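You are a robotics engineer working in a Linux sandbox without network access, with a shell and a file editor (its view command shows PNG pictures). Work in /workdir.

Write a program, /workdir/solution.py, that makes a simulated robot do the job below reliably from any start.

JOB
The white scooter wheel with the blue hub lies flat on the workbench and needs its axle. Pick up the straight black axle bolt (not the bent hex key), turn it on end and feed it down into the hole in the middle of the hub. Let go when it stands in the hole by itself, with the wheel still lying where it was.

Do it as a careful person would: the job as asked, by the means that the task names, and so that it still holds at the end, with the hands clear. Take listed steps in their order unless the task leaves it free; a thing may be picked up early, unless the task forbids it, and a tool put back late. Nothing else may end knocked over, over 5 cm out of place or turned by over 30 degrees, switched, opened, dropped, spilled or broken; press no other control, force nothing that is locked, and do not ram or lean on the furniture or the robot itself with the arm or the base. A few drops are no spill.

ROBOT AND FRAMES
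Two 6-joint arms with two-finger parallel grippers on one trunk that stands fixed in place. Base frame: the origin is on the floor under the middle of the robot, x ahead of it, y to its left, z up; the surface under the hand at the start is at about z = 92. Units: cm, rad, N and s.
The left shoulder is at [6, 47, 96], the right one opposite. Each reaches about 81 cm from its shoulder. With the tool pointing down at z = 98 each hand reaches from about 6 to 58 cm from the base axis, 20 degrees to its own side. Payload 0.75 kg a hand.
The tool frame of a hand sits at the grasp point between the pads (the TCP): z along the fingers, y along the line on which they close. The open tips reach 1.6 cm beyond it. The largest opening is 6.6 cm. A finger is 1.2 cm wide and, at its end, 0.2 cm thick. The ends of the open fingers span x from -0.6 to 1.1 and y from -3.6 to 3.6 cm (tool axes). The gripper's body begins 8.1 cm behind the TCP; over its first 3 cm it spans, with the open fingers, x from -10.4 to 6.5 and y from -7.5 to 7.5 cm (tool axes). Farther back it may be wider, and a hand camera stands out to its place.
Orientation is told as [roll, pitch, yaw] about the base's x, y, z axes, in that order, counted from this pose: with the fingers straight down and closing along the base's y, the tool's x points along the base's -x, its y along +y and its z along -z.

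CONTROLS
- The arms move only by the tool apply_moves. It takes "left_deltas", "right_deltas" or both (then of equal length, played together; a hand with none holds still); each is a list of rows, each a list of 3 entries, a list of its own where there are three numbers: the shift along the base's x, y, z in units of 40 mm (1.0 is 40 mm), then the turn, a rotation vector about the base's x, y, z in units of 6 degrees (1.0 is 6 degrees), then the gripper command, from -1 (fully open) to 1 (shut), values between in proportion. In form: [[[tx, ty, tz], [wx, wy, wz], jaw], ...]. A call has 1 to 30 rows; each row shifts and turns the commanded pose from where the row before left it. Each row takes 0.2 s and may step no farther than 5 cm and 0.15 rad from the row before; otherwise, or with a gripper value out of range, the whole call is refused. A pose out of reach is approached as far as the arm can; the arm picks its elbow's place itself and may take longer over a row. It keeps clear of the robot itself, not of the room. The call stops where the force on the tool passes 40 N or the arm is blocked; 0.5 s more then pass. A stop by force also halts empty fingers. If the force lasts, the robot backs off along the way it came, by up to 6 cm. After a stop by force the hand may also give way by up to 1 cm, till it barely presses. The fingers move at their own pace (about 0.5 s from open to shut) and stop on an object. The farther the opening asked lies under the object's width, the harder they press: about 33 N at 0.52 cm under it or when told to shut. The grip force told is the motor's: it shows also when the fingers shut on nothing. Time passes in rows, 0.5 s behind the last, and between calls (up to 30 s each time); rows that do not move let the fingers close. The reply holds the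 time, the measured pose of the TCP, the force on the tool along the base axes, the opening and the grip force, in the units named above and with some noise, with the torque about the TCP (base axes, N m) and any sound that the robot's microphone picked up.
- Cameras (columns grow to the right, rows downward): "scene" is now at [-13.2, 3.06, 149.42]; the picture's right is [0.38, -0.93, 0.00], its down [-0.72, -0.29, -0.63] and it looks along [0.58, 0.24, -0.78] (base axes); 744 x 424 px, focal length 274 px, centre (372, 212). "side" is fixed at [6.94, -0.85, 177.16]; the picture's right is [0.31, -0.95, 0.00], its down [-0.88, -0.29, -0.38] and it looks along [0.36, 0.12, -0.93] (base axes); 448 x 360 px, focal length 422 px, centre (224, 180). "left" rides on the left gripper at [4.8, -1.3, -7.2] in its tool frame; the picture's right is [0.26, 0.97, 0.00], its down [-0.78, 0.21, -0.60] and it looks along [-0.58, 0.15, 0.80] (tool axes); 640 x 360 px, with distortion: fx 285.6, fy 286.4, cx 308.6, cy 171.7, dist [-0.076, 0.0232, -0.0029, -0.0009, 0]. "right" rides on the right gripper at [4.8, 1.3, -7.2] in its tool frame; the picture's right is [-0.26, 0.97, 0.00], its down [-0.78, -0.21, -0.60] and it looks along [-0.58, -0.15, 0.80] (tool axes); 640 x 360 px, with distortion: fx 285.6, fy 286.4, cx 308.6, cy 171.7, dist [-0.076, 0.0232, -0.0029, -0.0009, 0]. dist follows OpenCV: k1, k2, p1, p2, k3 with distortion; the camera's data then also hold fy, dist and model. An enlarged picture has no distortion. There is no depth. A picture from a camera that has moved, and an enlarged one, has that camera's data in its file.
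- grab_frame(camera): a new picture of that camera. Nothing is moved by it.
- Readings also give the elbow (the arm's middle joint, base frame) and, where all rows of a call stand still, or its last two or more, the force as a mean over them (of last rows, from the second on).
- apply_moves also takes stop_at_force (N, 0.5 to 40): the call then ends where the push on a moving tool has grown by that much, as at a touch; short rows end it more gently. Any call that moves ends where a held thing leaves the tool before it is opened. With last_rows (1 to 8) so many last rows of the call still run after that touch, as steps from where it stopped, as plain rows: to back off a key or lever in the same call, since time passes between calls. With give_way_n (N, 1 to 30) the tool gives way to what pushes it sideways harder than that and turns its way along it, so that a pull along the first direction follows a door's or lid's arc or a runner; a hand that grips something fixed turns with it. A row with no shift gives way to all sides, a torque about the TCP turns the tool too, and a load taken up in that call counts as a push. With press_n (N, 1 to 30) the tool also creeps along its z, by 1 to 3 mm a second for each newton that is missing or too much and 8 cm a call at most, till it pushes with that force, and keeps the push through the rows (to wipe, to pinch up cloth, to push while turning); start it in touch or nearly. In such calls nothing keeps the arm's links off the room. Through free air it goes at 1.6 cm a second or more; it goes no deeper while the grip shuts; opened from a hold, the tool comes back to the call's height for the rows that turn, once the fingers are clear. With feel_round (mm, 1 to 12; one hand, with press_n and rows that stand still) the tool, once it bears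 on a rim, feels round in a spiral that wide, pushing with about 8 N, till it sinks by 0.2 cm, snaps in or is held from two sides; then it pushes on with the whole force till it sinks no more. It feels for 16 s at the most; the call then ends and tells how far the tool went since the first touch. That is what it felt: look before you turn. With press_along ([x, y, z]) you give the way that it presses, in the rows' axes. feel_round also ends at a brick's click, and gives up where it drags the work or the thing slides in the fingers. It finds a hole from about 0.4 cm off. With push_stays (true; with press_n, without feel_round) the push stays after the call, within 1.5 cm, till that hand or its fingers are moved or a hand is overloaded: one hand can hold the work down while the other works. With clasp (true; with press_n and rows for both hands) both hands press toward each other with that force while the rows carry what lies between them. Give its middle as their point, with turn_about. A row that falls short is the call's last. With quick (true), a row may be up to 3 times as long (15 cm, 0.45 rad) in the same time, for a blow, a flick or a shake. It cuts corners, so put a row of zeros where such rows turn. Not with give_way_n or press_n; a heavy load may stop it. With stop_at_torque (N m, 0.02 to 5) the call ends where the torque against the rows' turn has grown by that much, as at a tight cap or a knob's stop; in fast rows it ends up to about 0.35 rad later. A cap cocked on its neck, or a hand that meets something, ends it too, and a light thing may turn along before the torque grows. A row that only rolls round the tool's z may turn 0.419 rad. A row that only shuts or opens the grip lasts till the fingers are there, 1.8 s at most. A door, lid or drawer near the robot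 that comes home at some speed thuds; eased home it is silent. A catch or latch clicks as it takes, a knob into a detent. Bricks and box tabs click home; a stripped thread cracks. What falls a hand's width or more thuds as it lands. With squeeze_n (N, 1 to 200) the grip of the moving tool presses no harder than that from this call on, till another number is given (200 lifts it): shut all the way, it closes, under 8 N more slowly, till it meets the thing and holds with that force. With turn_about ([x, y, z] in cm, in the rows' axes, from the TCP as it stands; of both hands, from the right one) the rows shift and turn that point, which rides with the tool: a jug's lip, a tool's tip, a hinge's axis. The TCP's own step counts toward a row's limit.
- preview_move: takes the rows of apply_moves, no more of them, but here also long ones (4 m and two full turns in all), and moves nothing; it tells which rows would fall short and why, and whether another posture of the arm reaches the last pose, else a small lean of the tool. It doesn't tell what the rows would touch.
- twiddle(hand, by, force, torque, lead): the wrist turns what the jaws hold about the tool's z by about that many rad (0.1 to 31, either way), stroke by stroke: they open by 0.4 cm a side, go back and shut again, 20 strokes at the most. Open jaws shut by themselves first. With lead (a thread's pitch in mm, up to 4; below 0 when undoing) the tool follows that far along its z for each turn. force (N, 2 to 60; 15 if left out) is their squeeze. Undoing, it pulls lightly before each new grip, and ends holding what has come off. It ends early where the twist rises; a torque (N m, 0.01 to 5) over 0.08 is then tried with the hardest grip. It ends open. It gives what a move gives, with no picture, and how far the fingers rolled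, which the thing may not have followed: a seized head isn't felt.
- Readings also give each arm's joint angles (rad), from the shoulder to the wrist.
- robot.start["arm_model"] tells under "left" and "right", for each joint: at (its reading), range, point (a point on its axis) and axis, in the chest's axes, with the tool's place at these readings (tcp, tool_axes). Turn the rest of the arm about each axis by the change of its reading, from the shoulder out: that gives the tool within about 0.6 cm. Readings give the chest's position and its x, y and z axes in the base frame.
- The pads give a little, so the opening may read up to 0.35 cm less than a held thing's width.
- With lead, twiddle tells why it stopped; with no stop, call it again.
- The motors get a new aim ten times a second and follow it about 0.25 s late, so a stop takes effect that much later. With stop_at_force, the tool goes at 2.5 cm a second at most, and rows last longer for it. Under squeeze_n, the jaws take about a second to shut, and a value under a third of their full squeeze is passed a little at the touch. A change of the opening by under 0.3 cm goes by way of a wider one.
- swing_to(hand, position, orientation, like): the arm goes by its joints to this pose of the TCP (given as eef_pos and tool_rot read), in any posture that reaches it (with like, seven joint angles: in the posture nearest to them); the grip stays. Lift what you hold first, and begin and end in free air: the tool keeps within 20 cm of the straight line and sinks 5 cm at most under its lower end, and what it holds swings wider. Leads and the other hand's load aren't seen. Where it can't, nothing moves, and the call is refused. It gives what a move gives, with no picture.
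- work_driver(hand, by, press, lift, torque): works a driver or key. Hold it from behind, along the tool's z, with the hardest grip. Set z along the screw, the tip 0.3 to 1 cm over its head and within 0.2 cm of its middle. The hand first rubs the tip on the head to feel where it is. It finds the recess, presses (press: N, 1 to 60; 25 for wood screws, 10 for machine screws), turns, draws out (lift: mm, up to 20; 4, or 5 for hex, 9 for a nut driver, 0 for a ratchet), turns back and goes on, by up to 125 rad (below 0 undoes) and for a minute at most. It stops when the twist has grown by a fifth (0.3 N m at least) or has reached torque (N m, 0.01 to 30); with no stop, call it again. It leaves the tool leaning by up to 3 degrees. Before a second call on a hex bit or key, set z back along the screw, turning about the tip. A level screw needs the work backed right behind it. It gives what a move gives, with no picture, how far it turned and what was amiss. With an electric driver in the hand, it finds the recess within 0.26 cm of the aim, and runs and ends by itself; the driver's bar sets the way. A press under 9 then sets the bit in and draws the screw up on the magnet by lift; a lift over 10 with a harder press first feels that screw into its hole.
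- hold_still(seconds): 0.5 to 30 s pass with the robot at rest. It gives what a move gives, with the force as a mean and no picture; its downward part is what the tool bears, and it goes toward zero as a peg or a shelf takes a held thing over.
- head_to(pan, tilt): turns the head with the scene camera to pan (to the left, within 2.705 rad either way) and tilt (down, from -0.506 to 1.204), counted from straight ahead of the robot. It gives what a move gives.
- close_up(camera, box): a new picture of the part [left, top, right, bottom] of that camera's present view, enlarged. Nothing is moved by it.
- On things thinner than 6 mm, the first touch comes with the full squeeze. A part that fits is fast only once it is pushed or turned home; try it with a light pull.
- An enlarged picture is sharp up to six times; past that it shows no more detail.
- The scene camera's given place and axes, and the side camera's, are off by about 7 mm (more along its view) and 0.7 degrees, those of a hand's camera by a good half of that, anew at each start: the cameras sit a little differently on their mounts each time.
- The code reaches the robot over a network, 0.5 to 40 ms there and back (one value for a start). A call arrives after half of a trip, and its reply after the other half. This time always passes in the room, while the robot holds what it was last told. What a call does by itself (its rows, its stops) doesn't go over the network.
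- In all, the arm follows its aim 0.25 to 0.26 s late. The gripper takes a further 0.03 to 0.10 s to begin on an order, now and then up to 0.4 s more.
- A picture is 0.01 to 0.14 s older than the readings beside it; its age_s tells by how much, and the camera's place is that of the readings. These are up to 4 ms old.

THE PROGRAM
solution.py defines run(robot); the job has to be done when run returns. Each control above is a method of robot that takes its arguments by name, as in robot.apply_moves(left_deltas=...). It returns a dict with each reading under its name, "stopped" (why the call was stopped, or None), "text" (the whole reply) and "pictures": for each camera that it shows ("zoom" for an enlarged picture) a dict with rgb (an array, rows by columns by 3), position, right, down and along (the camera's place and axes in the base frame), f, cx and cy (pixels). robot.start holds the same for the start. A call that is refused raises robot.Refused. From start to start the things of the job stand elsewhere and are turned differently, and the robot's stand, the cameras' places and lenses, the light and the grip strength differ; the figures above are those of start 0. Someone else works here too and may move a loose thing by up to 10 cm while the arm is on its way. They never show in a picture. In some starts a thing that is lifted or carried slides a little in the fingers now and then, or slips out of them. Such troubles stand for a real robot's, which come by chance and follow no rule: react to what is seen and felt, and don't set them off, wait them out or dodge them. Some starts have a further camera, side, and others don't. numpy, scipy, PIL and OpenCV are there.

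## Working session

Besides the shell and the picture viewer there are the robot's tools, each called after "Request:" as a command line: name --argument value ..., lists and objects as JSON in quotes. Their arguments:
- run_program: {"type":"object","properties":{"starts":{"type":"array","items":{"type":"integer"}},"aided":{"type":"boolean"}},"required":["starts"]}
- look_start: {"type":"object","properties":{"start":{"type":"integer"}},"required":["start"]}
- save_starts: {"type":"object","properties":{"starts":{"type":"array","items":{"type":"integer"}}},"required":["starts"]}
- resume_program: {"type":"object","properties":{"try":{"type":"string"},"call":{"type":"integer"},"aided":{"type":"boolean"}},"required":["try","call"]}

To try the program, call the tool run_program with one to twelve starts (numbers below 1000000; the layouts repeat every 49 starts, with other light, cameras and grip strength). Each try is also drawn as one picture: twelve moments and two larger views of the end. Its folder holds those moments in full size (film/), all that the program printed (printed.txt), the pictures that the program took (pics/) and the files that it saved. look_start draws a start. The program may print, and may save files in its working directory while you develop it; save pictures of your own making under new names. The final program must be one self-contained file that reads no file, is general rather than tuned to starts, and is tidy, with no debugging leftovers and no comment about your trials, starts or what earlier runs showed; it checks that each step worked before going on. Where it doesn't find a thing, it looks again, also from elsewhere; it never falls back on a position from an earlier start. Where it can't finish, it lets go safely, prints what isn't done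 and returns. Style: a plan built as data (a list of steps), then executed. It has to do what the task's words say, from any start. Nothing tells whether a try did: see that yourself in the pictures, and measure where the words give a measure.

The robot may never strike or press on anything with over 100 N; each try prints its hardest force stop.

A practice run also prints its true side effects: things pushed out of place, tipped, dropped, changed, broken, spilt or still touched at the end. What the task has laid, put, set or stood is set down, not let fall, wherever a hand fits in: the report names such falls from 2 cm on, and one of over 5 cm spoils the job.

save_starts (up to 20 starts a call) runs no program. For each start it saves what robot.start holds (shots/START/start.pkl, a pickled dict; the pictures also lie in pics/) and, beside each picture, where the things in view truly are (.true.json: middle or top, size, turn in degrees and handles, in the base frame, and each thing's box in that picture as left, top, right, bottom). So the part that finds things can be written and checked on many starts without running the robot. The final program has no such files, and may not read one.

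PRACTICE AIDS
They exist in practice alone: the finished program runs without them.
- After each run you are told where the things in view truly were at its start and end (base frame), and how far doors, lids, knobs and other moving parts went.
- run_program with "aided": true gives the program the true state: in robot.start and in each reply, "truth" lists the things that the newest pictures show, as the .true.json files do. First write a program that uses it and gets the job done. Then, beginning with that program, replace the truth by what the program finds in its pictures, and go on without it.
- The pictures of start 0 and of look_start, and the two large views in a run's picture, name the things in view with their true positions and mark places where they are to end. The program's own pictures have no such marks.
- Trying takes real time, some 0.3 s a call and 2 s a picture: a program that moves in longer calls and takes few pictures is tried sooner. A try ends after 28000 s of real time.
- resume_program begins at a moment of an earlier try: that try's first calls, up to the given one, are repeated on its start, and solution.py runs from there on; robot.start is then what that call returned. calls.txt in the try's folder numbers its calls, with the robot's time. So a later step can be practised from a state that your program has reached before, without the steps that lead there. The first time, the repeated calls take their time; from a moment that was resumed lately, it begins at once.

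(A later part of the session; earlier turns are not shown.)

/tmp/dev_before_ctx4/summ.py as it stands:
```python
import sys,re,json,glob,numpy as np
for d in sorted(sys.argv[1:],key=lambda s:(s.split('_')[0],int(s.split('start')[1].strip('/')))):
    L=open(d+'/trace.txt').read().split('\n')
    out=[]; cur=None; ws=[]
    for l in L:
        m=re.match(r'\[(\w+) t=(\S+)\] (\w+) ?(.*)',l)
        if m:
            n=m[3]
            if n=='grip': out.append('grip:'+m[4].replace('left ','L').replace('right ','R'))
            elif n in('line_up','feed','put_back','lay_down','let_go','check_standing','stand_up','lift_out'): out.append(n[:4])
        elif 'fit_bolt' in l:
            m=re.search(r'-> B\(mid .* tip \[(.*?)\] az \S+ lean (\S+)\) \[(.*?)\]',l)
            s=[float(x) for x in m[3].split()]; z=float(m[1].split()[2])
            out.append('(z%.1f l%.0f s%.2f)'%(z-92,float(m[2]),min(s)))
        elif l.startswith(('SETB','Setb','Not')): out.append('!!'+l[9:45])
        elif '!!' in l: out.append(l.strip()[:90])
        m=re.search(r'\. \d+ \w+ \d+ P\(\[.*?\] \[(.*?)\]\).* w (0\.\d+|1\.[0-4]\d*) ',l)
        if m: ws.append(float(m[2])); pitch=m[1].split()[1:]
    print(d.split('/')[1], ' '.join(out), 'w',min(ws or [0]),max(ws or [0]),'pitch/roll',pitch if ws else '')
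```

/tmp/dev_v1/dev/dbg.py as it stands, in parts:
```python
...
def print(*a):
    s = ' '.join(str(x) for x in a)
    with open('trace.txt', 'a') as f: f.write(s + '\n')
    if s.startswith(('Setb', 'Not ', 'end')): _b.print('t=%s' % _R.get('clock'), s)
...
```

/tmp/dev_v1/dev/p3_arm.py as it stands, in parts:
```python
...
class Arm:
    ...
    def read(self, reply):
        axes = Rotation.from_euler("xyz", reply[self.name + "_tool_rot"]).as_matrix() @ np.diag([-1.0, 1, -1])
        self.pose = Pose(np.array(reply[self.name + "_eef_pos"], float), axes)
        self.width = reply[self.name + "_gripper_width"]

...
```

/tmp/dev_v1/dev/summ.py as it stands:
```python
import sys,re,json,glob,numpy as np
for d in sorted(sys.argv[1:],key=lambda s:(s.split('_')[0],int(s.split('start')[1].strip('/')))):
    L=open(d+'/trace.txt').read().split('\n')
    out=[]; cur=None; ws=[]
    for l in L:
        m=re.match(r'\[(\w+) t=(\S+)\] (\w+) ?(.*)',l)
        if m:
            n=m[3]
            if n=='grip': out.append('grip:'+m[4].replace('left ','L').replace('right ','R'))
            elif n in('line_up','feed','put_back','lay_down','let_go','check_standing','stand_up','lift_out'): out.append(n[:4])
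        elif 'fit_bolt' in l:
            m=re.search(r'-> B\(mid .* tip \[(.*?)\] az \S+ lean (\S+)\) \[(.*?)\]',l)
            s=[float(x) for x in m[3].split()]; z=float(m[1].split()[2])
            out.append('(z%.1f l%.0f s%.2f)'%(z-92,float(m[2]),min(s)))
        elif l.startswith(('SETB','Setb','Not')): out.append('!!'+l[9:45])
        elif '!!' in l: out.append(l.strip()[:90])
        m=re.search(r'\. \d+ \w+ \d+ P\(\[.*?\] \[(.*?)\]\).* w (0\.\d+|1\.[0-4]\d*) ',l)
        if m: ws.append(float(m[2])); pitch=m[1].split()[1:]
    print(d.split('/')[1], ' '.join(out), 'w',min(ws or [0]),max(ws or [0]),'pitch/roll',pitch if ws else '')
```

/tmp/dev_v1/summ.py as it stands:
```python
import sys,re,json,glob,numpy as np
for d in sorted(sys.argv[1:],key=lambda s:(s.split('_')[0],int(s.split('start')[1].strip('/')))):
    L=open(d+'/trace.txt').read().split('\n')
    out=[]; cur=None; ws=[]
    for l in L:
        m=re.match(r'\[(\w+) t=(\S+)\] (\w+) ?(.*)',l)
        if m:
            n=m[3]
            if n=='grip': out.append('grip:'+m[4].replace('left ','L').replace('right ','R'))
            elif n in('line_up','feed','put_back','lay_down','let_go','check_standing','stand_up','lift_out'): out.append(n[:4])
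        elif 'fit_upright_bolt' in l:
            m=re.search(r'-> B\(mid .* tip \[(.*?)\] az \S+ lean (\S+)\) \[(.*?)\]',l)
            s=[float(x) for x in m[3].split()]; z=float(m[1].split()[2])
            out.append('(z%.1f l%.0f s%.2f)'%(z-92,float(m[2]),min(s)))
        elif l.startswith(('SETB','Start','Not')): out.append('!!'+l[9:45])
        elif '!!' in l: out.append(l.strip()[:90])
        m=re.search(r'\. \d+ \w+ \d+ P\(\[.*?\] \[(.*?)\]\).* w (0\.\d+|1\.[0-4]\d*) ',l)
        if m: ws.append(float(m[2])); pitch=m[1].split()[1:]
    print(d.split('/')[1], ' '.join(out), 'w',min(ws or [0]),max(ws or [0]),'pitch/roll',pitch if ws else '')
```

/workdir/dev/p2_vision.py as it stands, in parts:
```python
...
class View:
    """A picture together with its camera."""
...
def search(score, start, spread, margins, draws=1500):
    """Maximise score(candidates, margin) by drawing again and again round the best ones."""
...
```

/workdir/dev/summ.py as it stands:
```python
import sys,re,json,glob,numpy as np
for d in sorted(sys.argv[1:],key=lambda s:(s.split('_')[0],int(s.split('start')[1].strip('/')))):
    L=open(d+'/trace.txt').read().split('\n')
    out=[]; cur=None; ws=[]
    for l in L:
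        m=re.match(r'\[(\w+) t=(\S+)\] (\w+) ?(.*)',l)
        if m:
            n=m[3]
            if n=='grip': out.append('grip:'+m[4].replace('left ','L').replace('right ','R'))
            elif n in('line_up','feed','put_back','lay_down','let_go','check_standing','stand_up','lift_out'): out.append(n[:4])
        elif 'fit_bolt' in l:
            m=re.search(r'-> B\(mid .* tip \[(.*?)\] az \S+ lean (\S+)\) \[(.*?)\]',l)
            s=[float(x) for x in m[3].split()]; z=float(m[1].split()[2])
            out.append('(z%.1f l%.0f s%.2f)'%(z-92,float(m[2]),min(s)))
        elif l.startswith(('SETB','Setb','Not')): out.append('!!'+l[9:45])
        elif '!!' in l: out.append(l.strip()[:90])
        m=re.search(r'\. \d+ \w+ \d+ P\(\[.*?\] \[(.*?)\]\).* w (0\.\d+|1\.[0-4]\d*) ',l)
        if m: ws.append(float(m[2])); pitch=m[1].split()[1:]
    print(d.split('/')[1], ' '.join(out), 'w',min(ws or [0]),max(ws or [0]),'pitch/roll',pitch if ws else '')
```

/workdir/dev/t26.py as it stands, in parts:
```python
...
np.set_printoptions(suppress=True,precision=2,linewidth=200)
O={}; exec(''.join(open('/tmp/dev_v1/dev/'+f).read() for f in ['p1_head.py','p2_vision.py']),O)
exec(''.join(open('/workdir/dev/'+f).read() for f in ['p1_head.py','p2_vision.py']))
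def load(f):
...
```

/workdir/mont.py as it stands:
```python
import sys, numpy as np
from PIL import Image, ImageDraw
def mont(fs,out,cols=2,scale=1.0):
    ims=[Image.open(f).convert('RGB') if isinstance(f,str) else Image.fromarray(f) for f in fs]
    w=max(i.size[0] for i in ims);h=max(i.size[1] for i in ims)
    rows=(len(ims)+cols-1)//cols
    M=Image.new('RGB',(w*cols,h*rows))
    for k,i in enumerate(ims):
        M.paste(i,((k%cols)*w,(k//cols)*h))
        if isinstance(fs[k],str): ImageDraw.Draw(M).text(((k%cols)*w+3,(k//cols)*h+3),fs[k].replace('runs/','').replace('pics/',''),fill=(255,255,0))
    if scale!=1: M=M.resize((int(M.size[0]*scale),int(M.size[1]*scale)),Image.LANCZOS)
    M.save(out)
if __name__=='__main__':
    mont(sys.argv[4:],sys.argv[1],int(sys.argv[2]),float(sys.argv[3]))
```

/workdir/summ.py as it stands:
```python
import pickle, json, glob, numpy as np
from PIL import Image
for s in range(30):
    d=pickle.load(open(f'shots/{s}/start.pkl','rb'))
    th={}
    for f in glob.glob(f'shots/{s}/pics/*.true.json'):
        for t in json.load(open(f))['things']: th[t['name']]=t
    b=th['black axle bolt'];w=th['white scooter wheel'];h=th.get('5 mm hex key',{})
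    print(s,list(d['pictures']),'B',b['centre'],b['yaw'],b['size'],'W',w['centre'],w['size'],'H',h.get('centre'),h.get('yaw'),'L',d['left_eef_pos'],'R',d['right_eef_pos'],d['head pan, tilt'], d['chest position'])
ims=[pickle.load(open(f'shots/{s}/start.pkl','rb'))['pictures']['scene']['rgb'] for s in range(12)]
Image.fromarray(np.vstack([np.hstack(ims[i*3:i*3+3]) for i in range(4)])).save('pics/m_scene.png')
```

```bash
cd /workdir; python3 dev/summ.py runs/025_* ; for s in 45 94 143; do echo == $s; grep -v '^      \. \|     go ' runs/025_start$s/trace.txt | cut -c1-200 | head -70; done
```

```text
025_start44 grip:LG(0,116,0,0) line (z4.7 l3 s0.60) (z3.2 l1 s0.59) feed (z-0.1 l1 s0.44) let_ chec (z-0.1 l1 s0.67) w 0.56 0.57 pitch/roll ['31.4', '-0.2']
025_start45 (z-2.1 l20 s0.34) (z2.1 l112 s0.06) (z0.0 l75 s0.06) (z-0.1 l75 s0.11) (z1.9 l109 s0.08) (z-0.3 l44 s0.24) (z1.8 l122 s0.25) (z-0.8 l72 s0.21) (z0.2 l90 s0.19) (z-0.3 l74 s0.20) grip:LG(0,42,0,20) lay_ grip:LG(0,116,0,0) line (z6.7 l6 s0.55) (z3.0 l1 s0.59) feed (z-0.0 l2 s0.44) let_ chec (z-0.0 l1 s0.69) w 0.65 0.66 pitch/roll ['31.5', '1.3']
025_start79 grip:RG(180,65,0,0) lay_ grip:LG(0,116,0,0) line (z5.7 l2 s0.56) (z3.0 l1 s0.57) feed (z0.0 l4 s0.40) let_ chec (z-0.0 l0 s0.67) w 0.56 0.65 pitch/roll ['27.5', '1.9']
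025_start80 grip:RG(0,65,0,0) lay_ grip:LG(0,116,0,0) line (z7.0 l2 s0.52) (z3.2 l1 s0.60) feed (z0.1 l4 s0.42) let_ chec (z-0.1 l0 s0.71) w 0.58 0.66 pitch/roll ['27.4', '2.8']
025_start81 grip:RG(0,116,0,0) line (z5.9 l3 s0.69) (z3.1 l0 s0.66) feed (z0.1 l2 s0.48) let_ chec (z-0.1 l0 s0.71) w 0.57 0.57 pitch/roll ['30.4', '-1.6']
025_start82 !!the bolt is not where it was. grip:RG(0,116,0,0) line (z5.0 l6 s0.60) (z3.0 l0 s0.57) (z3.3 l0 s0.58) feed (z-0.2 l2 s0.43) let_ chec (z-0.1 l0 s0.70) w 0.62 0.63 pitch/roll ['22.3', '1.9']
025_start93 grip:LG(0,116,0,0) line (z4.5 l2 s0.59) (z3.1 l1 s0.58) feed (z-0.2 l2 s0.44) let_ chec (z-0.0 l0 s0.70) w 0.84 0.84 pitch/roll ['28.3', '-2.8']
025_start94 (z-0.2 l51 s0.31) (z0.7 l97 s0.05) (z-0.2 l84 s0.07) (z-0.0 l76 s0.11) (z1.6 l104 s0.10) (z-1.0 l43 s0.28) (z1.0 l123 s0.32) (z-1.9 l61 s0.30) (z1.1 l97 s0.19) (z-0.1 l75 s0.22) !!the bolt is not where it was. (z-0.3 l21 s0.23) (z1.7 l104 s0.12) (z0.8 l95 s0.15) (z2.0 l97 s0.15) (z3.8 l109 s0.15) (z-0.4 l46 s0.28) (z2.5 l123 s0.32) (z-1.7 l59 s0.30) (z0.1 l89 s0.20) (z-0.2 l78 s0.24) chec (z0.1 l54 s0.31) !!the bolt does not stand in the hub. (z-0.0 l52 s0.26) (z0.7 l99 s0.05) (z0.2 l89 s0.07) (z1.9 l71 s0.24) (z3.1 l88 s0.14) (z-0.8 l45 s0.29) (z1.1 l123 s0.31) (z-2.1 l59 s0.30) (z-0.0 l87 s0.19) (z0.5 l89 s0.16) !!the bolt is not where it was. (z-0.8 l16 s0.25) (z1.6 l103 s0.10) (z-0.1 l84 s0.15) (z3.6 l99 s0.09) (z2.2 l98 s0.21) grip:LG(0,42,0,20) lay_ grip:LG(0,116,0,0) line (z6.8 l5 s0.55) (z3.1 l1 s0.61) feed (z-0.1 l2 s0.43) let_ chec (z-0.0 l0 s0.66) w 0.64 0.64 pitch/roll ['31.7', '1.3']
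025_start142 !!the bolt is not where it was. grip:RG(180,42,0,0) lay_ grip:LG(0,116,0,0) !! 75 stopped in row 8 (left hand): the held thing left the tool; the commanded pose is no !!the left arm's move ended early: sto grip:LG(0,116,0,0) line (z5.7 l1 s0.63) (z3.2 l2 s0.64) (z3.2 l0 s0.63) feed (z0.0 l1 s0.46) let_ chec (z-0.0 l0 s0.71) w 0.01 0.66 pitch/roll ['28.4', '-2.2']
025_start143 (z-1.0 l21 s0.22) (z2.2 l114 s0.05) (z0.0 l76 s0.08) (z-0.1 l77 s0.08) (z-1.7 l74 s0.17) (z-0.8 l44 s0.26) (z1.8 l122 s0.30) (z-1.8 l57 s0.24) (z1.5 l100 s0.22) (z-0.2 l76 s0.27) chec (z-0.9 l43 s0.25) !!the bolt does not stand in the hub. (z-0.0 l42 s0.30) (z0.6 l91 s0.12) (z1.7 l122 s0.19) (z4.5 l107 s0.10) (z3.5 l107 s0.14) (z-0.8 l42 s0.26) (z1.4 l119 s0.30) (z-1.8 l60 s0.25) (z0.4 l91 s0.23) (z-0.0 l80 s0.23) grip:LG(0,42,0,20) lay_ grip:LG(0,116,0,0) !!the bolt is not between the fingers. grip:LG(0,116,0,0) line (z6.9 l8 s0.61) (z3.0 l0 s0.56) (z3.1 l3 s0.64) (z3.4 l2 s0.60) (z3.3 l1 s0.62) feed (z-0.0 l3 s0.43) let_ chec (z-0.1 l0 s0.70) w 0.0 0.65 pitch/roll ['32.3', '-0.2']
== 45
[None t=None] park left
[1 t=2.3] park right
[2 t=5.7] survey 
    5 fit_lying_bolt  -> B(mid [54.85  8.36 92.55] tip [51.6   9.35 92.43] az 163.1 lean 88.0) 0.51 | true (([55.5, 8.8, 92.6], 163.0, 1), [55.0, 17.0, 93.2])
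    6 fit_lying_bolt  -> B(mid [54.74  8.38 92.55] tip [51.48  9.36 92.43] az 163.3 lean 88.0) 0.52 | true (([55.5, 8.8, 92.6], 163.0, 1), [55.0, 17.0, 93.2])
    6 dark_width  -> 0.68 | true 
    6 dark_width  -> 1.18 | true 
    7 fit_lying_bolt  -> B(mid [59.37  6.97 92.55] tip [58.97 10.34 92.43] az 96.8 lean 88.0) 0.43 | true (([55.5, 8.8, 92.6], 163.0, 1), [55.0, 17.0, 93.2])
    7 dark_width  -> 0.50 | true 
    7 dark_width  -> 0.50 | true 
    10 fit_lying_bolt  -> B(mid [54.48  8.43 92.55] tip [51.22  9.4  92.43] az 163.4 lean 88.0) 0.50 | true (([55.5, 8.8, 92.6], 163.0, 1), [55.0, 17.0, 93.2])
    11 fit_lying_bolt  -> B(mid [54.32  8.46 92.55] tip [51.07  9.46 92.43] az 163.0 lean 88.0) 0.50 | true (([55.5, 8.8, 92.6], 163.0, 1), [55.0, 17.0, 93.2])
    11 dark_width  -> 0.68 | true 
    11 dark_width  -> 1.16 | true 
    12 fit_lying_bolt  -> B(mid [58.01 56.29 92.55] tip [58.16 59.69 92.43] az 87.4 lean 88.0) 0.42 | true (([55.5, 8.8, 92.6], 163.0, 1), [55.0, 17.0, 93.2])
    13 fit_lying_bolt  -> B(mid [58.01 55.93 92.55] tip [58.16 52.53 92.43] az -87.4 lean 88.0) 0.41 | true (([55.5, 8.8, 92.6], 163.0, 1), [55.0, 17.0, 93.2])
    14 fit_lying_bolt  -> B(mid [58.85  7.14 92.55] tip [58.46 10.52 92.43] az 96.6 lean 88.0) 0.43 | true (([55.5, 8.8, 92.6], 163.0, 1), [55.0, 17.0, 93.2])
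    14 dark_width  -> 0.50 | true 
    14 dark_width  -> 0.50 | true 
    18 fit_lying_bolt  -> B(mid [54.86  8.2  92.55] tip [51.61  9.19 92.43] az 163.0 lean 88.0) 0.52 | true (([55.5, 8.8, 92.6], 163.0, 1), [55.0, 17.0, 93.2])
    19 fit_lying_bolt  -> B(mid [54.86  8.16 92.55] tip [51.6   9.11 92.43] az 163.8 lean 88.0) 0.50 | true (([55.5, 8.8, 92.6], 163.0, 1), [55.0, 17.0, 93.2])
    19 dark_width  -> 0.94 | true 
    19 dark_width  -> 1.18 | true 
    20 fit_lying_bolt  -> B(mid [59.53  6.79 92.55] tip [59.14 10.17 92.43] az 96.6 lean 88.0) 0.45 | true (([55.5, 8.8, 92.6], 163.0, 1), [55.0, 17.0, 93.2])
    20 dark_width  -> 0.50 | true 
    20 dark_width  -> 0.50 | true 
[21 t=22.9] look_with_hand left
[21 t=22.9] watch left P([ 49.86  30.51 103.05] [-79.2  56.   -0. ])
    25 register [54.69 16.3  92.  ] -> [54.67 16.28 92.  ] | true 
    25 register [54.69 16.3  92.  ] -> [54.89 15.6  92.  ] | true 
    25 fit_bolt B(mid [54.69 16.3  95.4 ] tip [54.69 16.3  92.  ] az -180.0 lean 0.0) -> B(mid [54.77 16.12 93.09] tip [54.55 17.28 89.9 ] az 100.4 lean 20.3) [0.34 0.38] | true (([55.5, 8.8, 92.6], 1
    25 register [54.69 16.3  92.  ] -> [54.88 15.72 92.  ] | true 
    25 fit_bolt B(mid [49.64 14.81 92.55] tip [50.62 11.55 92.55] az -73.3 lean 90.0) -> B(mid [49.01 15.19 92.88] tip [48.33 12.11 94.13] az -102.5 lean 111.6) [0.28 0.06] | true (([55.5, 8.8, 92.6],
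    25 fit_bolt B(mid [49.64 14.81 92.55] tip [48.67 18.07 92.55] az 106.7 lean 90.0) -> B(mid [49.16 15.1  92.87] tip [49.6  18.36 92.01] az 82.3 lean 75.4) [0.25 0.06] | true (([55.5, 8.8, 92.6], 16
    25 fit_bolt B(mid [53.13 21.37 92.55] tip [49.94 20.2  92.55] az -159.9 lean 90.0) -> B(mid [52.58 21.69 92.84] tip [50.27 19.36 91.93] az -134.9 lean 74.6) [0.11 0.29] | true (([55.5, 8.8, 92.6],
    25 fit_bolt B(mid [53.13 21.37 92.55] tip [56.32 22.53 92.55] az 20.1 lean 90.0) -> B(mid [52.74 21.75 92.83] tip [55.04 24.   93.94] az 44.3 lean 109.1) [0.08 0.27] | true (([55.5, 8.8, 92.6], 16
    25 find_fallen_bolt  -> None | true (([55.5, 8.8, 92.6], 163.0, 1), [55.0, 17.0, 93.2])
    25 fit_lying_bolt  -> B(mid [41.33 -5.26 92.55] tip [42.11 -1.95 92.43] az 76.7 lean 88.0) 0.52 | true (([55.5, 8.8, 92.6], 163.0, 1), [55.0, 17.0, 93.2])
    25 fit_lying_bolt  -> B(mid [41.38 -5.02 92.54] tip [42.17 -1.71 92.43] az 76.7 lean 88.0) 0.50 | true (([55.5, 8.8, 92.6], 163.0, 1), [55.0, 17.0, 93.2])
    25 fit_lying_bolt  -> B(mid [71.97  7.48 92.55] tip [69.33  9.62 92.43] az 141.0 lean 88.0) 0.42 | true (([55.5, 8.8, 92.6], 163.0, 1), [55.0, 17.0, 93.2])
    25 fit_lying_bolt  -> B(mid [41.33 -5.26 92.55] tip [42.11 -1.95 92.43] az 76.7 lean 88.0) 0.52 | true (([55.5, 8.8, 92.6], 163.0, 1), [55.0, 17.0, 93.2])
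    25 dark_width  -> 0.00 | true 
    25 dark_width  -> 0.00 | true 
    25 fit_lying_bolt  -> B(mid [41.33 -5.25 92.54] tip [42.11 -1.95 92.43] az 76.7 lean 88.0) 0.52 | true (([55.5, 8.8, 92.6], 163.0, 1), [55.0, 17.0, 93.2])
    25 dark_width  -> 0.00 | true 
    25 dark_width  -> 0.00 | true 
    25 fit_lying_bolt  -> B(mid [71.59  7.79 92.55] tip [68.96  9.94 92.43] az 140.9 lean 88.0) 0.40 | true (([55.5, 8.8, 92.6], 163.0, 1), [55.0, 17.0, 93.2])
    25 fit_lying_bolt  -> B(mid [71.75  7.67 92.55] tip [69.11  9.81 92.43] az 140.9 lean 88.0) 0.40 | true (([55.5, 8.8, 92.6], 163.0, 1), [55.0, 17.0, 93.2])
[25 t=33.4] park left
[27 t=54.1] look_with_hand right
[27 t=54.1] watch right P([ 48.16  -4.7  106.81] [80.8 56.   0. ])
    32 register [54.69 16.3  92.  ] -> [54.68 16.28 92.  ] | true 
    32 register [54.69 16.3  92.  ] -> [54.87 16.7  92.  ] | true 
    32 fit_bolt B(mid [54.69 16.3  95.4 ] tip [54.69 16.3  92.  ] az -180.0 lean 0.0) -> B(mid [54.03 16.21 94.08] tip [56.4  16.38 91.65] az 4.1 lean 44.3) [0.46 0.24] | true (([55.5, 8.8, 92.6], 163
    32 register [54.69 16.3  92.  ] -> [54.78 16.59 92.  ] | true 
    32 fit_bolt B(mid [49.59 14.71 92.55] tip [50.58 11.46 92.55] az -73.1 lean 90.0) -> B(mid [50.33 13.62 92.04] tip [49.86 10.76 93.82] az -99.3 lean 121.6) [0.25 0.29] | true (([55.5, 8.8, 92.6], 
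    32 fit_bolt B(mid [49.59 14.71 92.55] tip [48.61 17.96 92.55] az 106.9 lean 90.0) -> B(mid [50.03 13.99 92.3 ] tip [49.91 17.21 91.22] az 92.1 lean 71.5) [0.24 0.21] | true (([55.5, 8.8, 92.6], 16
    32 fit_bolt B(mid [53.52 11.04 92.55] tip [50.24 11.95 92.55] az 164.5 lean 90.0) -> B(mid [53.61 11.45 92.24] tip [50.36 12.45 92.23] az 162.9 lean 90.0) [0.19 0.29] | true (([55.5, 8.8, 92.6], 1
    32 fit_bolt B(mid [53.52 11.04 92.55] tip [56.79 10.13 92.55] az -15.5 lean 90.0) -> B(mid [53.02 10.81 92.63] tip [56.28 10.5  91.71] az -5.4 lean 74.4) [0.22 0.2 ] | true (([55.5, 8.8, 92.6], 16
    32 find_fallen_bolt  -> None | true (([55.5, 8.8, 92.6], 163.0, 1), [55.0, 17.0, 93.2])
    32 fit_lying_bolt  -> B(mid [55.04  7.87 92.55] tip [51.78  8.82 92.43] az 163.8 lean 88.0) 0.54 | true (([55.5, 8.8, 92.6], 163.0, 1), [55.0, 17.0, 93.2])
    32 fit_lying_bolt  -> B(mid [74.65 54.92 92.55] tip [71.31 55.54 92.43] az 169.4 lean 88.0) 0.47 | true (([55.5, 8.8, 92.6], 163.0, 1), [55.0, 17.0, 93.2])
    32 fit_lying_bolt  -> B(mid [69.12 54.69 92.55] tip [72.42 55.51 92.43] az 13.8 lean 88.0) 0.46 | true (([55.5, 8.8, 92.6], 163.0, 1), [55.0, 17.0, 93.2])
    32 fit_lying_bolt  -> B(mid [55.04  7.87 92.55] tip [51.78  8.82 92.43] az 163.8 lean 88.0) 0.54 | true (([55.5, 8.8, 92.6], 163.0, 1), [55.0, 17.0, 93.2])
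    32 dark_width  -> 1.10 | true 
    32 dark_width  -> 1.20 | true 
[32 t=59.3] park right
[33 t=76.7] plan_job 
[33 t=76.7] aim_at_bolt left G(0,42,0,20)
    36 fit_lying_bolt  -> B(mid [56.38  8.02 92.8 ] tip [53.12  8.99 92.68] az 163.3 lean 88.0) 0.57 | true (([55.5, 8.8, 92.6], 163.0, 1), [55.0, 17.0, 93.2])
== 94
[None t=None] park left
[1 t=2.5] park right
[2 t=3.8] survey 
    5 fit_lying_bolt  -> B(mid [54.94  8.46 92.55] tip [51.7   9.48 92.43] az 162.6 lean 88.0) 0.49 | true (([55.5, 8.8, 92.6], 163.0, 1), [55.0, 17.0, 93.2])
    6 fit_lying_bolt  -> B(mid [54.84  8.34 92.55] tip [51.6   9.36 92.43] az 162.4 lean 88.0) 0.47 | true (([55.5, 8.8, 92.6], 163.0, 1), [55.0, 17.0, 93.2])
    6 dark_width  -> 0.98 | true 
    6 dark_width  -> 1.20 | true 
    7 fit_lying_bolt  -> B(mid [59.52  7.02 92.55] tip [59.11 10.4  92.43] az 96.9 lean 88.0) 0.44 | true (([55.5, 8.8, 92.6], 163.0, 1), [55.0, 17.0, 93.2])
    7 dark_width  -> 0.50 | true 
    7 dark_width  -> 0.50 | true 
    12 fit_lying_bolt  -> B(mid [54.54  8.64 92.55] tip [51.29  9.66 92.43] az 162.6 lean 88.0) 0.50 | true (([55.5, 8.8, 92.6], 163.0, 1), [55.0, 17.0, 93.2])
    13 fit_lying_bolt  -> B(mid [54.44  8.68 92.55] tip [51.19  9.68 92.43] az 162.9 lean 88.0) 0.45 | true (([55.5, 8.8, 92.6], 163.0, 1), [55.0, 17.0, 93.2])
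    13 dark_width  -> 1.24 | true 
    13 dark_width  -> 1.18 | true 
    14 fit_lying_bolt  -> B(mid [59.08  7.23 92.55] tip [58.67 10.6  92.43] az 97.0 lean 88.0) 0.43 | true (([55.5, 8.8, 92.6], 163.0, 1), [55.0, 17.0, 93.2])
    14 dark_width  -> 0.50 | true 
    14 dark_width  -> 0.50 | true 
    18 fit_lying_bolt  -> B(mid [55.01  8.03 92.55] tip [51.76  9.02 92.43] az 163.2 lean 88.0) 0.49 | true (([55.5, 8.8, 92.6], 163.0, 1), [55.0, 17.0, 93.2])
    19 fit_lying_bolt  -> B(mid [54.83  7.91 92.55] tip [51.6   8.95 92.43] az 162.2 lean 88.0) 0.51 | true (([55.5, 8.8, 92.6], 163.0, 1), [55.0, 17.0, 93.2])
    19 dark_width  -> 0.94 | true 
    19 dark_width  -> 1.20 | true 
    20 fit_lying_bolt  -> B(mid [59.52  6.63 92.55] tip [59.11 10.01 92.43] az 96.8 lean 88.0) 0.45 | true (([55.5, 8.8, 92.6], 163.0, 1), [55.0, 17.0, 93.2])
    20 dark_width  -> 0.52 | true 
    20 dark_width  -> 0.50 | true 
    21 fit_lying_bolt  -> B(mid [72.46  5.06 92.55] tip [69.25  6.18 92.43] az 160.8 lean 88.0) 0.46 | true (([55.5, 8.8, 92.6], 163.0, 1), [55.0, 17.0, 93.2])
    21 dark_width  -> 0.78 | true 
    21 dark_width  -> 1.08 | true 
[23 t=21.9] look_with_hand left
[23 t=21.9] watch left P([ 50.09  30.37 103.07] [-79.3  56.    0. ])
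    27 register [54.7  16.09 92.  ] -> [54.71 16.09 92.  ] | true 
    27 register [54.7  16.09 92.  ] -> [54.84 15.45 92.  ] | true 
    27 fit_bolt B(mid [54.7  16.09 95.4 ] tip [54.7  16.09 92.  ] az -180.0 lean 0.0) -> B(mid [54.78 16.36 93.93] tip [56.51 14.36 91.8 ] az -49.1 lean 51.1) [0.31 0.34] | true (([55.5, 8.8, 92.6], 1
    27 register [54.7  16.09 92.  ] -> [54.85 15.59 92.  ] | true 
    27 fit_bolt B(mid [49.55 15.07 92.55] tip [50.24 11.74 92.55] az -78.4 lean 90.0) -> B(mid [49.9  15.13 92.28] tip [50.09 11.76 92.7 ] az -86.8 lean 97.0) [0.28 0.05] | true (([55.5, 8.8, 92.6], 1
    27 fit_bolt B(mid [49.55 15.07 92.55] tip [48.87 18.4  92.55] az 101.6 lean 90.0) -> B(mid [50.2  14.26 92.13] tip [49.59 17.58 91.75] az 100.5 lean 83.5) [0.27 0.07] | true (([55.5, 8.8, 92.6], 1
    27 fit_bolt B(mid [53.04 21.06 92.55] tip [49.91 19.75 92.55] az -157.2 lean 90.0) -> B(mid [52.61 21.54 92.83] tip [50.23 19.26 91.98] az -136.4 lean 75.5) [0.11 0.27] | true (([55.5, 8.8, 92.6],
    27 fit_bolt B(mid [53.04 21.06 92.55] tip [56.18 22.38 92.55] az 22.8 lean 90.0) -> B(mid [51.82 20.92 92.74] tip [54.09 23.32 93.56] az 46.5 lean 104.0) [0.1  0.25] | true (([55.5, 8.8, 92.6], 16
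    27 find_fallen_bolt  -> None | true (([55.5, 8.8, 92.6], 163.0, 1), [55.0, 17.0, 93.2])
    27 fit_lying_bolt  -> B(mid [41.31 -5.09 92.55] tip [42.15 -1.79 92.43] az 75.7 lean 88.0) 0.47 | true (([55.5, 8.8, 92.6], 163.0, 1), [55.0, 17.0, 93.2])
    27 fit_lying_bolt  -> B(mid [41.42 -4.68 92.54] tip [42.26 -1.39 92.42] az 75.6 lean 88.0) 0.44 | true (([55.5, 8.8, 92.6], 163.0, 1), [55.0, 17.0, 93.2])
    27 fit_lying_bolt  -> B(mid [41.31 -5.09 92.55] tip [42.15 -1.8  92.43] az 75.7 lean 88.0) 0.47 | true (([55.5, 8.8, 92.6], 163.0, 1), [55.0, 17.0, 93.2])
    27 dark_width  -> 0.00 | true 
    27 dark_width  -> 0.00 | true 
    27 fit_lying_bolt  -> B(mid [41.31 -5.1  92.54] tip [42.15 -1.81 92.42] az 75.7 lean 88.0) 0.46 | true (([55.5, 8.8, 92.6], 163.0, 1), [55.0, 17.0, 93.2])
    27 dark_width  -> 0.00 | true 
    27 dark_width  -> 0.00 | true 
[27 t=34.8] park left
[29 t=54.1] look_with_hand right
[29 t=54.1] watch right P([ 47.97  -4.91 106.56] [80.7 56.   0. ])
    34 register [54.7  16.09 92.  ] -> [54.68 16.09 92.  ] | true 
    34 register [54.7  16.09 92.  ] -> [54.81 16.34 92.  ] | true 
    34 fit_bolt B(mid [54.7  16.09 95.4 ] tip [54.7  16.09 92.  ] az -180.0 lean 0.0) -> B(mid [54.64 16.2  93.53] tip [56.97 16.37 91.05] az 4.2 lean 43.4) [0.43 0.28] | true (([55.5, 8.8, 92.6], 163
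    34 register [54.7  16.09 92.  ] -> [54.8  16.31 92.  ] | true 
    34 fit_bolt B(mid [49.53 15.02 92.55] tip [50.22 11.69 92.55] az -78.3 lean 90.0) -> B(mid [51.22 13.82 91.15] tip [50.57 11.03 92.98] az -103.2 lean 122.6) [0.32 0.34] | true (([55.5, 8.8, 92.6],
    34 dark_width  -> 0.42 | true 
    34 dark_width  -> 0.80 | true 
    34 dark_width  -> 0.96 | true 
    34 dark_width  -> 1.06 | true 
    34 fit_bolt B(mid [49.53 15.02 92.55] tip [48.84 18.35 92.55] az 101.7 lean 90.0) -> B(mid [50.73 13.65 91.75] tip [51.24 16.58 90.1 ] az 80.0 lean 61.0) [0.3  0.31] | true (([55.5, 8.8, 92.6], 16
    34 dark_width  -> 0.56 | true 
    34 dark_width  -> 0.98 | true 
    34 dark_width  -> 1.06 | true 
    34 dark_width  -> 1.04 | true 
    34 fit_bolt B(mid [53.48 10.66 92.55] tip [50.18 11.46 92.55] az 166.4 lean 90.0) -> B(mid [53.28 10.53 92.68] tip [49.93 10.92 93.08] az 173.3 lean 96.8) [0.19 0.32] | true (([55.5, 8.8, 92.6], 1
    34 fit_bolt B(mid [53.48 10.66 92.55] tip [56.79  9.86 92.55] az -13.6 lean 90.0) -> B(mid [52.1  10.76 92.76] tip [55.36 10.34 91.89] az -7.3 lean 75.2) [0.22 0.28] | true (([55.5, 8.8, 92.6], 16
    34 find_fallen_bolt  -> B(mid [51.22 13.82 91.15] tip [50.57 11.03 92.98] az -103.2 lean 122.6) | true (([55.5, 8.8, 92.6], 163.0, 1), [55.0, 17.0, 93.2])
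[34 t=58.9] park right
[35 t=70.9] plan_job 
[35 t=70.9] aim_at_bolt left G(0,90,0,0)
    38 fit_lying_bolt  -> B(mid [53.8  16.   91.34] tip [52.15 13.66 93.17] az -125.1 lean 122.6) 0.20 | true (([55.5, 8.8, 92.6], 163.0, 1), [55.0, 17.0, 93.2])
== 143
[None t=None] park left
[1 t=1.9] park right
[2 t=5.3] survey 
    5 fit_lying_bolt  -> B(mid [53.27  8.21 92.55] tip [50.02  9.2  92.43] az 163.1 lean 88.0) 0.52 | true (([55.5, 8.8, 92.6], 163.0, 1), [55.0, 17.0, 93.2])
    6 fit_lying_bolt  -> B(mid [53.36  7.96 92.55] tip [56.64  7.08 92.43] az -15.2 lean 88.0) 0.51 | true (([55.5, 8.8, 92.6], 163.0, 1), [55.0, 17.0, 93.2])
    6 dark_width  -> 0.94 | true 
    6 dark_width  -> 1.16 | true 
    7 fit_lying_bolt  -> B(mid [57.8   6.88 92.55] tip [57.35 10.25 92.43] az 97.8 lean 88.0) 0.43 | true (([55.5, 8.8, 92.6], 163.0, 1), [55.0, 17.0, 93.2])
    7 dark_width  -> 0.48 | true 
    7 dark_width  -> 0.48 | true 
    8 fit_lying_bolt  -> B(mid [70.6   5.56 92.55] tip [67.38  6.62 92.43] az 161.8 lean 88.0) 0.45 | true (([55.5, 8.8, 92.6], 163.0, 1), [55.0, 17.0, 93.2])
    8 dark_width  -> 0.78 | true 
    8 dark_width  -> 1.06 | true 
    13 fit_lying_bolt  -> B(mid [53.32  8.17 92.55] tip [50.07  9.13 92.43] az 163.5 lean 88.0) 0.54 | true (([55.5, 8.8, 92.6], 163.0, 1), [55.0, 17.0, 93.2])
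    14 fit_lying_bolt  -> B(mid [53.42  7.93 92.55] tip [56.7   7.05 92.43] az -15.1 lean 88.0) 0.49 | true (([55.5, 8.8, 92.6], 163.0, 1), [55.0, 17.0, 93.2])
    14 dark_width  -> 0.92 | true 
    14 dark_width  -> 1.20 | true 
    15 fit_lying_bolt  -> B(mid [57.81  6.89 92.55] tip [57.34 10.26 92.43] az 97.9 lean 88.0) 0.43 | true (([55.5, 8.8, 92.6], 163.0, 1), [55.0, 17.0, 93.2])
    15 dark_width  -> 0.48 | true 
    15 dark_width  -> 0.50 | true 
    21 fit_lying_bolt  -> B(mid [53.12  8.33 92.55] tip [49.86  9.29 92.43] az 163.5 lean 88.0) 0.52 | true (([55.5, 8.8, 92.6], 163.0, 1), [55.0, 17.0, 93.2])
    22 fit_lying_bolt  -> B(mid [53.3   8.09 92.55] tip [56.59  7.22 92.43] az -14.8 lean 88.0) 0.52 | true (([55.5, 8.8, 92.6], 163.0, 1), [55.0, 17.0, 93.2])
    22 dark_width  -> 0.90 | true 
    22 dark_width  -> 1.20 | true 
    23 fit_lying_bolt  -> B(mid [57.66  7.02 92.55] tip [57.21 10.39 92.43] az 97.5 lean 88.0) 0.45 | true (([55.5, 8.8, 92.6], 163.0, 1), [55.0, 17.0, 93.2])
    23 dark_width  -> 0.48 | true 
    23 dark_width  -> 0.50 | true 
    24 fit_lying_bolt  -> B(mid [70.45  5.68 92.55] tip [67.23  6.76 92.43] az 161.5 lean 88.0) 0.48 | true (([55.5, 8.8, 92.6], 163.0, 1), [55.0, 17.0, 93.2])
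    24 dark_width  -> 0.78 | true 
    24 dark_width  -> 1.06 | true 
[26 t=29.2] look_with_hand left
[26 t=29.2] watch left P([ 47.94  30.62 102.92] [-78.7  56.    0. ])
    30 register [52.72 16.35 92.  ] -> [52.73 16.36 92.  ] | true 
    30 register [52.72 16.35 92.  ] -> [52.9  15.69 92.  ] | true 
    30 fit_bolt B(mid [52.72 16.35 95.4 ] tip [52.72 16.35 92.  ] az -180.0 lean 0.0) -> B(mid [53.01 16.91 94.22] tip [52.51 18.01 91.04] az 114.4 lean 20.9) [0.22 0.33] | true (([55.5, 8.8, 92.6], 1
    30 register [52.72 16.35 92.  ] -> [52.88 15.75 92.  ] | true 
    30 fit_bolt B(mid [47.61 15.36 92.55] tip [48.33 12.04 92.55] az -77.7 lean 90.0) -> B(mid [47.18 14.8  92.75] tip [46.63 11.75 94.15] az -100.1 lean 114.3) [0.32 0.05] | true (([55.5, 8.8, 92.6],
    30 fit_bolt B(mid [47.61 15.36 92.55] tip [46.89 18.68 92.55] az 102.3 lean 90.0) -> B(mid [47.03 15.71 92.81] tip [47.82 18.92 92.02] az 76.2 lean 76.5) [0.25 0.08] | true (([55.5, 8.8, 92.6], 16
    30 fit_bolt B(mid [52.44 21.56 92.55] tip [49.04 21.41 92.55] az -177.4 lean 90.0) -> B(mid [52.03 21.7  92.7 ] tip [48.99 20.39 91.92] az -156.7 lean 76.8) [0.08 0.24] | true (([55.5, 8.8, 92.6],
    30 fit_bolt B(mid [52.44 21.56 92.55] tip [55.83 21.71 92.55] az 2.6 lean 90.0) -> B(mid [52.81 19.99 91.24] tip [55.92 18.96 90.32] az -18.3 lean 74.3) [0.17 0.27] | true (([55.5, 8.8, 92.6], 163
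    30 find_fallen_bolt  -> None | true (([55.5, 8.8, 92.6], 163.0, 1), [55.0, 17.0, 93.2])
    30 fit_lying_bolt  -> B(mid [34.54 -3.82 92.55] tip [35.71 -0.63 92.43] az 70.0 lean 88.0) 0.48 | true (([55.5, 8.8, 92.6], 163.0, 1), [55.0, 17.0, 93.2])
    30 fit_lying_bolt  -> B(mid [34.83 -3.02 92.54] tip [35.99  0.18 92.42] az 70.0 lean 88.0) 0.43 | true (([55.5, 8.8, 92.6], 163.0, 1), [55.0, 17.0, 93.2])
    30 fit_lying_bolt  -> B(mid [34.54 -3.82 92.55] tip [35.71 -0.63 92.43] az 70.0 lean 88.0) 0.48 | true (([55.5, 8.8, 92.6], 163.0, 1), [55.0, 17.0, 93.2])
    30 dark_width  -> 0.00 | true 
    30 dark_width  -> 0.00 | true 
    30 fit_lying_bolt  -> B(mid [34.54 -3.85 92.54] tip [35.7  -0.65 92.42] az 70.0 lean 88.0) 0.47 | true (([55.5, 8.8, 92.6], 163.0, 1), [55.0, 17.0, 93.2])
    30 dark_width  -> 0.00 | true 
    30 dark_width  -> 0.00 | true 
[30 t=44.5] park left
[32 t=64.6] look_with_hand right
[32 t=64.6] watch right P([ 48.3   -5.3  106.46] [86.3 56.   0. ])
    37 register [52.72 16.35 92.  ] -> [52.73 16.35 92.  ] | true 
    37 register [52.72 16.35 92.  ] -> [52.77 16.77 92.  ] | true 
    37 fit_bolt B(mid [52.72 16.35 95.4 ] tip [52.72 16.35 92.  ] az -180.0 lean 0.0) -> B(mid [52.7  16.55 93.59] tip [55.04 16.83 91.15] az 6.9 lean 44.0) [0.41 0.26] | true (([55.5, 8.8, 92.6], 163
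    37 register [52.72 16.35 92.  ] -> [52.76 16.68 92.  ] | true 
    37 fit_bolt B(mid [47.63 15.28 92.55] tip [48.45 11.98 92.55] az -76.1 lean 90.0) -> B(mid [48.49 13.55 91.99] tip [48.23 10.68 93.78] az -95.2 lean 121.9) [0.3  0.46] | true (([55.5, 8.8, 92.6], 
    37 dark_width  -> 0.42 | true 
    37 dark_width  -> 1.16 | true 
    37 dark_width  -> 0.78 | true 
    37 dark_width  -> 0.40 | true 
    37 fit_bolt B(mid [47.63 15.28 92.55] tip [46.81 18.58 92.55] az 103.9 lean 90.0) -> B(mid [48.45 13.35 92.09] tip [48.71 16.18 90.22] az 84.7 lean 56.8) [0.24 0.47] | true (([55.5, 8.8, 92.6], 16
    37 fit_bolt B(mid [51.87 10.99 92.55] tip [48.55 11.73 92.55] az 167.4 lean 90.0) -> B(mid [51.34 10.7  92.86] tip [48.   10.95 93.47] az 175.8 lean 100.5) [0.22 0.34] | true (([55.5, 8.8, 92.6], 
    37 fit_bolt B(mid [51.87 10.99 92.55] tip [55.18 10.26 92.55] az -12.6 lean 90.0) -> B(mid [50.43 11.08 92.67] tip [53.68 10.55 91.83] az -9.3 lean 75.6) [0.28 0.27] | true (([55.5, 8.8, 92.6], 16
    37 find_fallen_bolt  -> None | true (([55.5, 8.8, 92.6], 163.0, 1), [55.0, 17.0, 93.2])
    37 fit_lying_bolt  -> B(mid [72.28 56.23 92.55] tip [75.52 57.27 92.43] az 17.6 lean 88.0) 0.48 | true (([55.5, 8.8, 92.6], 163.0, 1), [55.0, 17.0, 93.2])
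    37 fit_lying_bolt  -> B(mid [67.6  55.74 92.55] tip [64.22 56.06 92.43] az 174.6 lean 88.0) 0.47 | true (([55.5, 8.8, 92.6], 163.0, 1), [55.0, 17.0, 93.2])
    37 fit_lying_bolt  -> B(mid [72.28 56.23 92.55] tip [75.52 57.26 92.43] az 17.6 lean 88.0) 0.48 | true (([55.5, 8.8, 92.6], 163.0, 1), [55.0, 17.0, 93.2])
    37 dark_width  -> 1.10 | true 
    37 dark_width  -> 1.42 | true 
```

```bash
cd /workdir; ls runs/025_start143/pics | head -30 | tr '\n' ' '; python3 mont.py /tmp/m.png 2 1.0 $(ls runs/025_start143/pics/*zoom.png | head -4)
```

```text
000_left.json 000_left.png 000_right.json 000_right.png 000_scene.json 000_scene.png 000_side.json 000_side.png 005_scene.json 005_scene.png 006_zoom.json 006_zoom.png 007_zoom.json 007_zoom.png 009_zoom.json 009_zoom.png 010_zoom.json 010_zoom.png 011_zoom.json 011_zoom.png 012_zoom.json 012_zoom.png 014_scene.json 014_scene.png 015_zoom.json 015_zoom.png 016_zoom.json 016_zoom.png 018_zoom.json 018_zoom.png 
```

View /tmp/m.png

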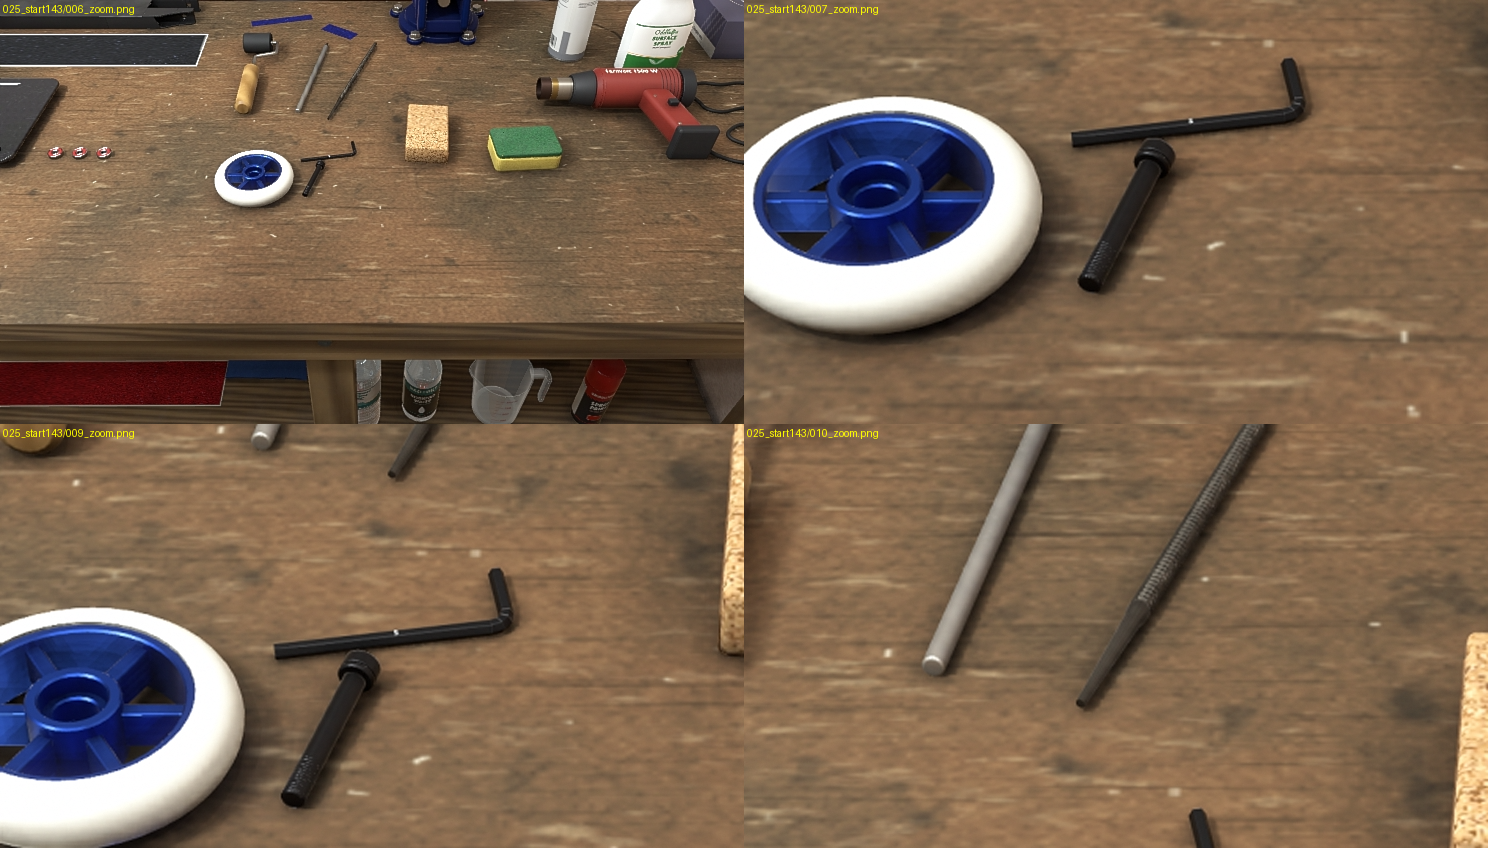

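```bash
cd /workdir; cat > dev/t27.py <<'EOF'
# dataset of head close-ups from traced runs: every close-up with the truth at that time
import glob,re,json,pickle,time,sys,os,numpy as np
from PIL import Image
exec(''.join(open('/workdir/dev/'+f).read() for f in ['p1_head.py','p2_vision.py']))
def load(f):
    d=json.load(open(f.replace('.png','.json'))); d['rgb']=np.array(Image.open(f).convert('RGB')); return View(d)
lay={}
for d in glob.glob('/workdir/runs/*_start*'):
    if os.path.exists(d+'/trace.txt'):
        m=re.search(r'true \(\(\[(.*?)\], (\S+), \d+\), \[(.*?)\]',open(d+'/trace.txt').read())
        if m: lay.setdefault(int(d.split('start')[1])%49,[]).append((m[1],m[2],m[3]))
print({k:len(set(v)) for k,v in sorted(lay.items())})
EOF
python3 dev/t27.py; ls shots | tr '\n' ' '; head -20 runs/023_start45/calls.txt | cut -c1-200
```

```text
{0: 1, 1: 1, 2: 1, 3: 2, 4: 2, 5: 1, 6: 1, 7: 1, 8: 1, 9: 1, 10: 1, 11: 1, 12: 1, 13: 2, 14: 2, 15: 1, 16: 1, 17: 1, 18: 1, 19: 1, 20: 1, 21: 1, 22: 1, 23: 1, 24: 1, 25: 2, 26: 1, 27: 1, 28: 1, 29: 1, 30: 1, 31: 1, 32: 1, 33: 1, 44: 1, 45: 1}
0 1 10 11 12 13 14 15 16 17 18 19 2 20 21 22 23 24 25 26 27 28 29 3 4 5 6 7 8 9 1 2.3 s apply_moves
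2 5.7 s apply_moves
3 6.9 s head_to
4 7.0 s grab_frame
5 7.1 s close_up
6 7.8 s close_up
7 9.3 s head_to
8 9.4 s grab_frame
9 9.5 s close_up
10 10.7 s close_up
11 11.2 s close_up
12 13.3 s head_to
13 13.3 s grab_frame
14 13.4 s close_up
15 14.1 s close_up
16 18.1 s apply_moves
17 18.1 s grab_frame
18 18.2 s close_up
19 18.3 s close_up
20 31.9 s apply_moves
```

Request:
save_starts --starts '[30,31,32,33,34,35,36,37,38,39,40,41,42,43,44,45,46,47,48]'

```text
shots/30: start.pkl, pics/000_scene.true.json, pics/000_right.true.json, pics/000_left.true.json, pics/000_side.true.json
shots/31: start.pkl, pics/000_scene.true.json, pics/000_right.true.json, pics/000_left.true.json, pics/000_side.true.json
shots/32: start.pkl, pics/000_scene.true.json, pics/000_right.true.json, pics/000_left.true.json, pics/000_side.true.json
shots/33: start.pkl, pics/000_scene.true.json, pics/000_right.true.json, pics/000_left.true.json, pics/000_side.true.json
shots/34: start.pkl, pics/000_scene.true.json, pics/000_right.true.json, pics/000_left.true.json, pics/000_side.true.json
shots/35: start.pkl, pics/000_scene.true.json, pics/000_right.true.json, pics/000_left.true.json, pics/000_side.true.json
shots/36: start.pkl, pics/000_scene.true.json, pics/000_right.true.json, pics/000_left.true.json, pics/000_side.true.json
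shots/37: start.pkl, pics/000_scene.true.json, pics/000_right.true.json, pics/000_left.true.json, pics/000_side.true.json
shots/38: start.pkl, pics/000_scene.true.json, pics/000_right.true.json, pics/000_left.true.json, pics/000_side.true.json
shots/39: start.pkl, pics/000_scene.true.json, pics/000_right.true.json, pics/000_left.true.json, pics/000_side.true.json
shots/40: start.pkl, pics/000_scene.true.json, pics/000_right.true.json, pics/000_left.true.json, pics/000_side.true.json
shots/41: start.pkl, pics/000_scene.true.json, pics/000_right.true.json, pics/000_left.true.json, pics/000_side.true.json
shots/42: start.pkl, pics/000_scene.true.json, pics/000_right.true.json, pics/000_left.true.json, pics/000_side.true.json
shots/43: start.pkl, pics/000_scene.true.json, pics/000_right.true.json, pics/000_left.true.json, pics/000_side.true.json
shots/44: start.pkl, pics/000_scene.true.json, pics/000_right.true.json, pics/000_left.true.json, pics/000_side.true.json
shots/45: start.pkl, pics/000_scene.true.json, pics/000_right.true.json, pics/000_left.true.json, pics/000_side.true.json
shots/46: start.pkl, pics/000_scene.true.json, pics/000_right.true.json, pics/000_left.true.json, pics/000_side.true.json
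shots/47: start.pkl, pics/000_scene.true.json, pics/000_right.true.json, pics/000_left.true.json, pics/000_side.true.json
shots/48: start.pkl, pics/000_scene.true.json, pics/000_right.true.json, pics/000_left.true.json, pics/000_side.true.json
```

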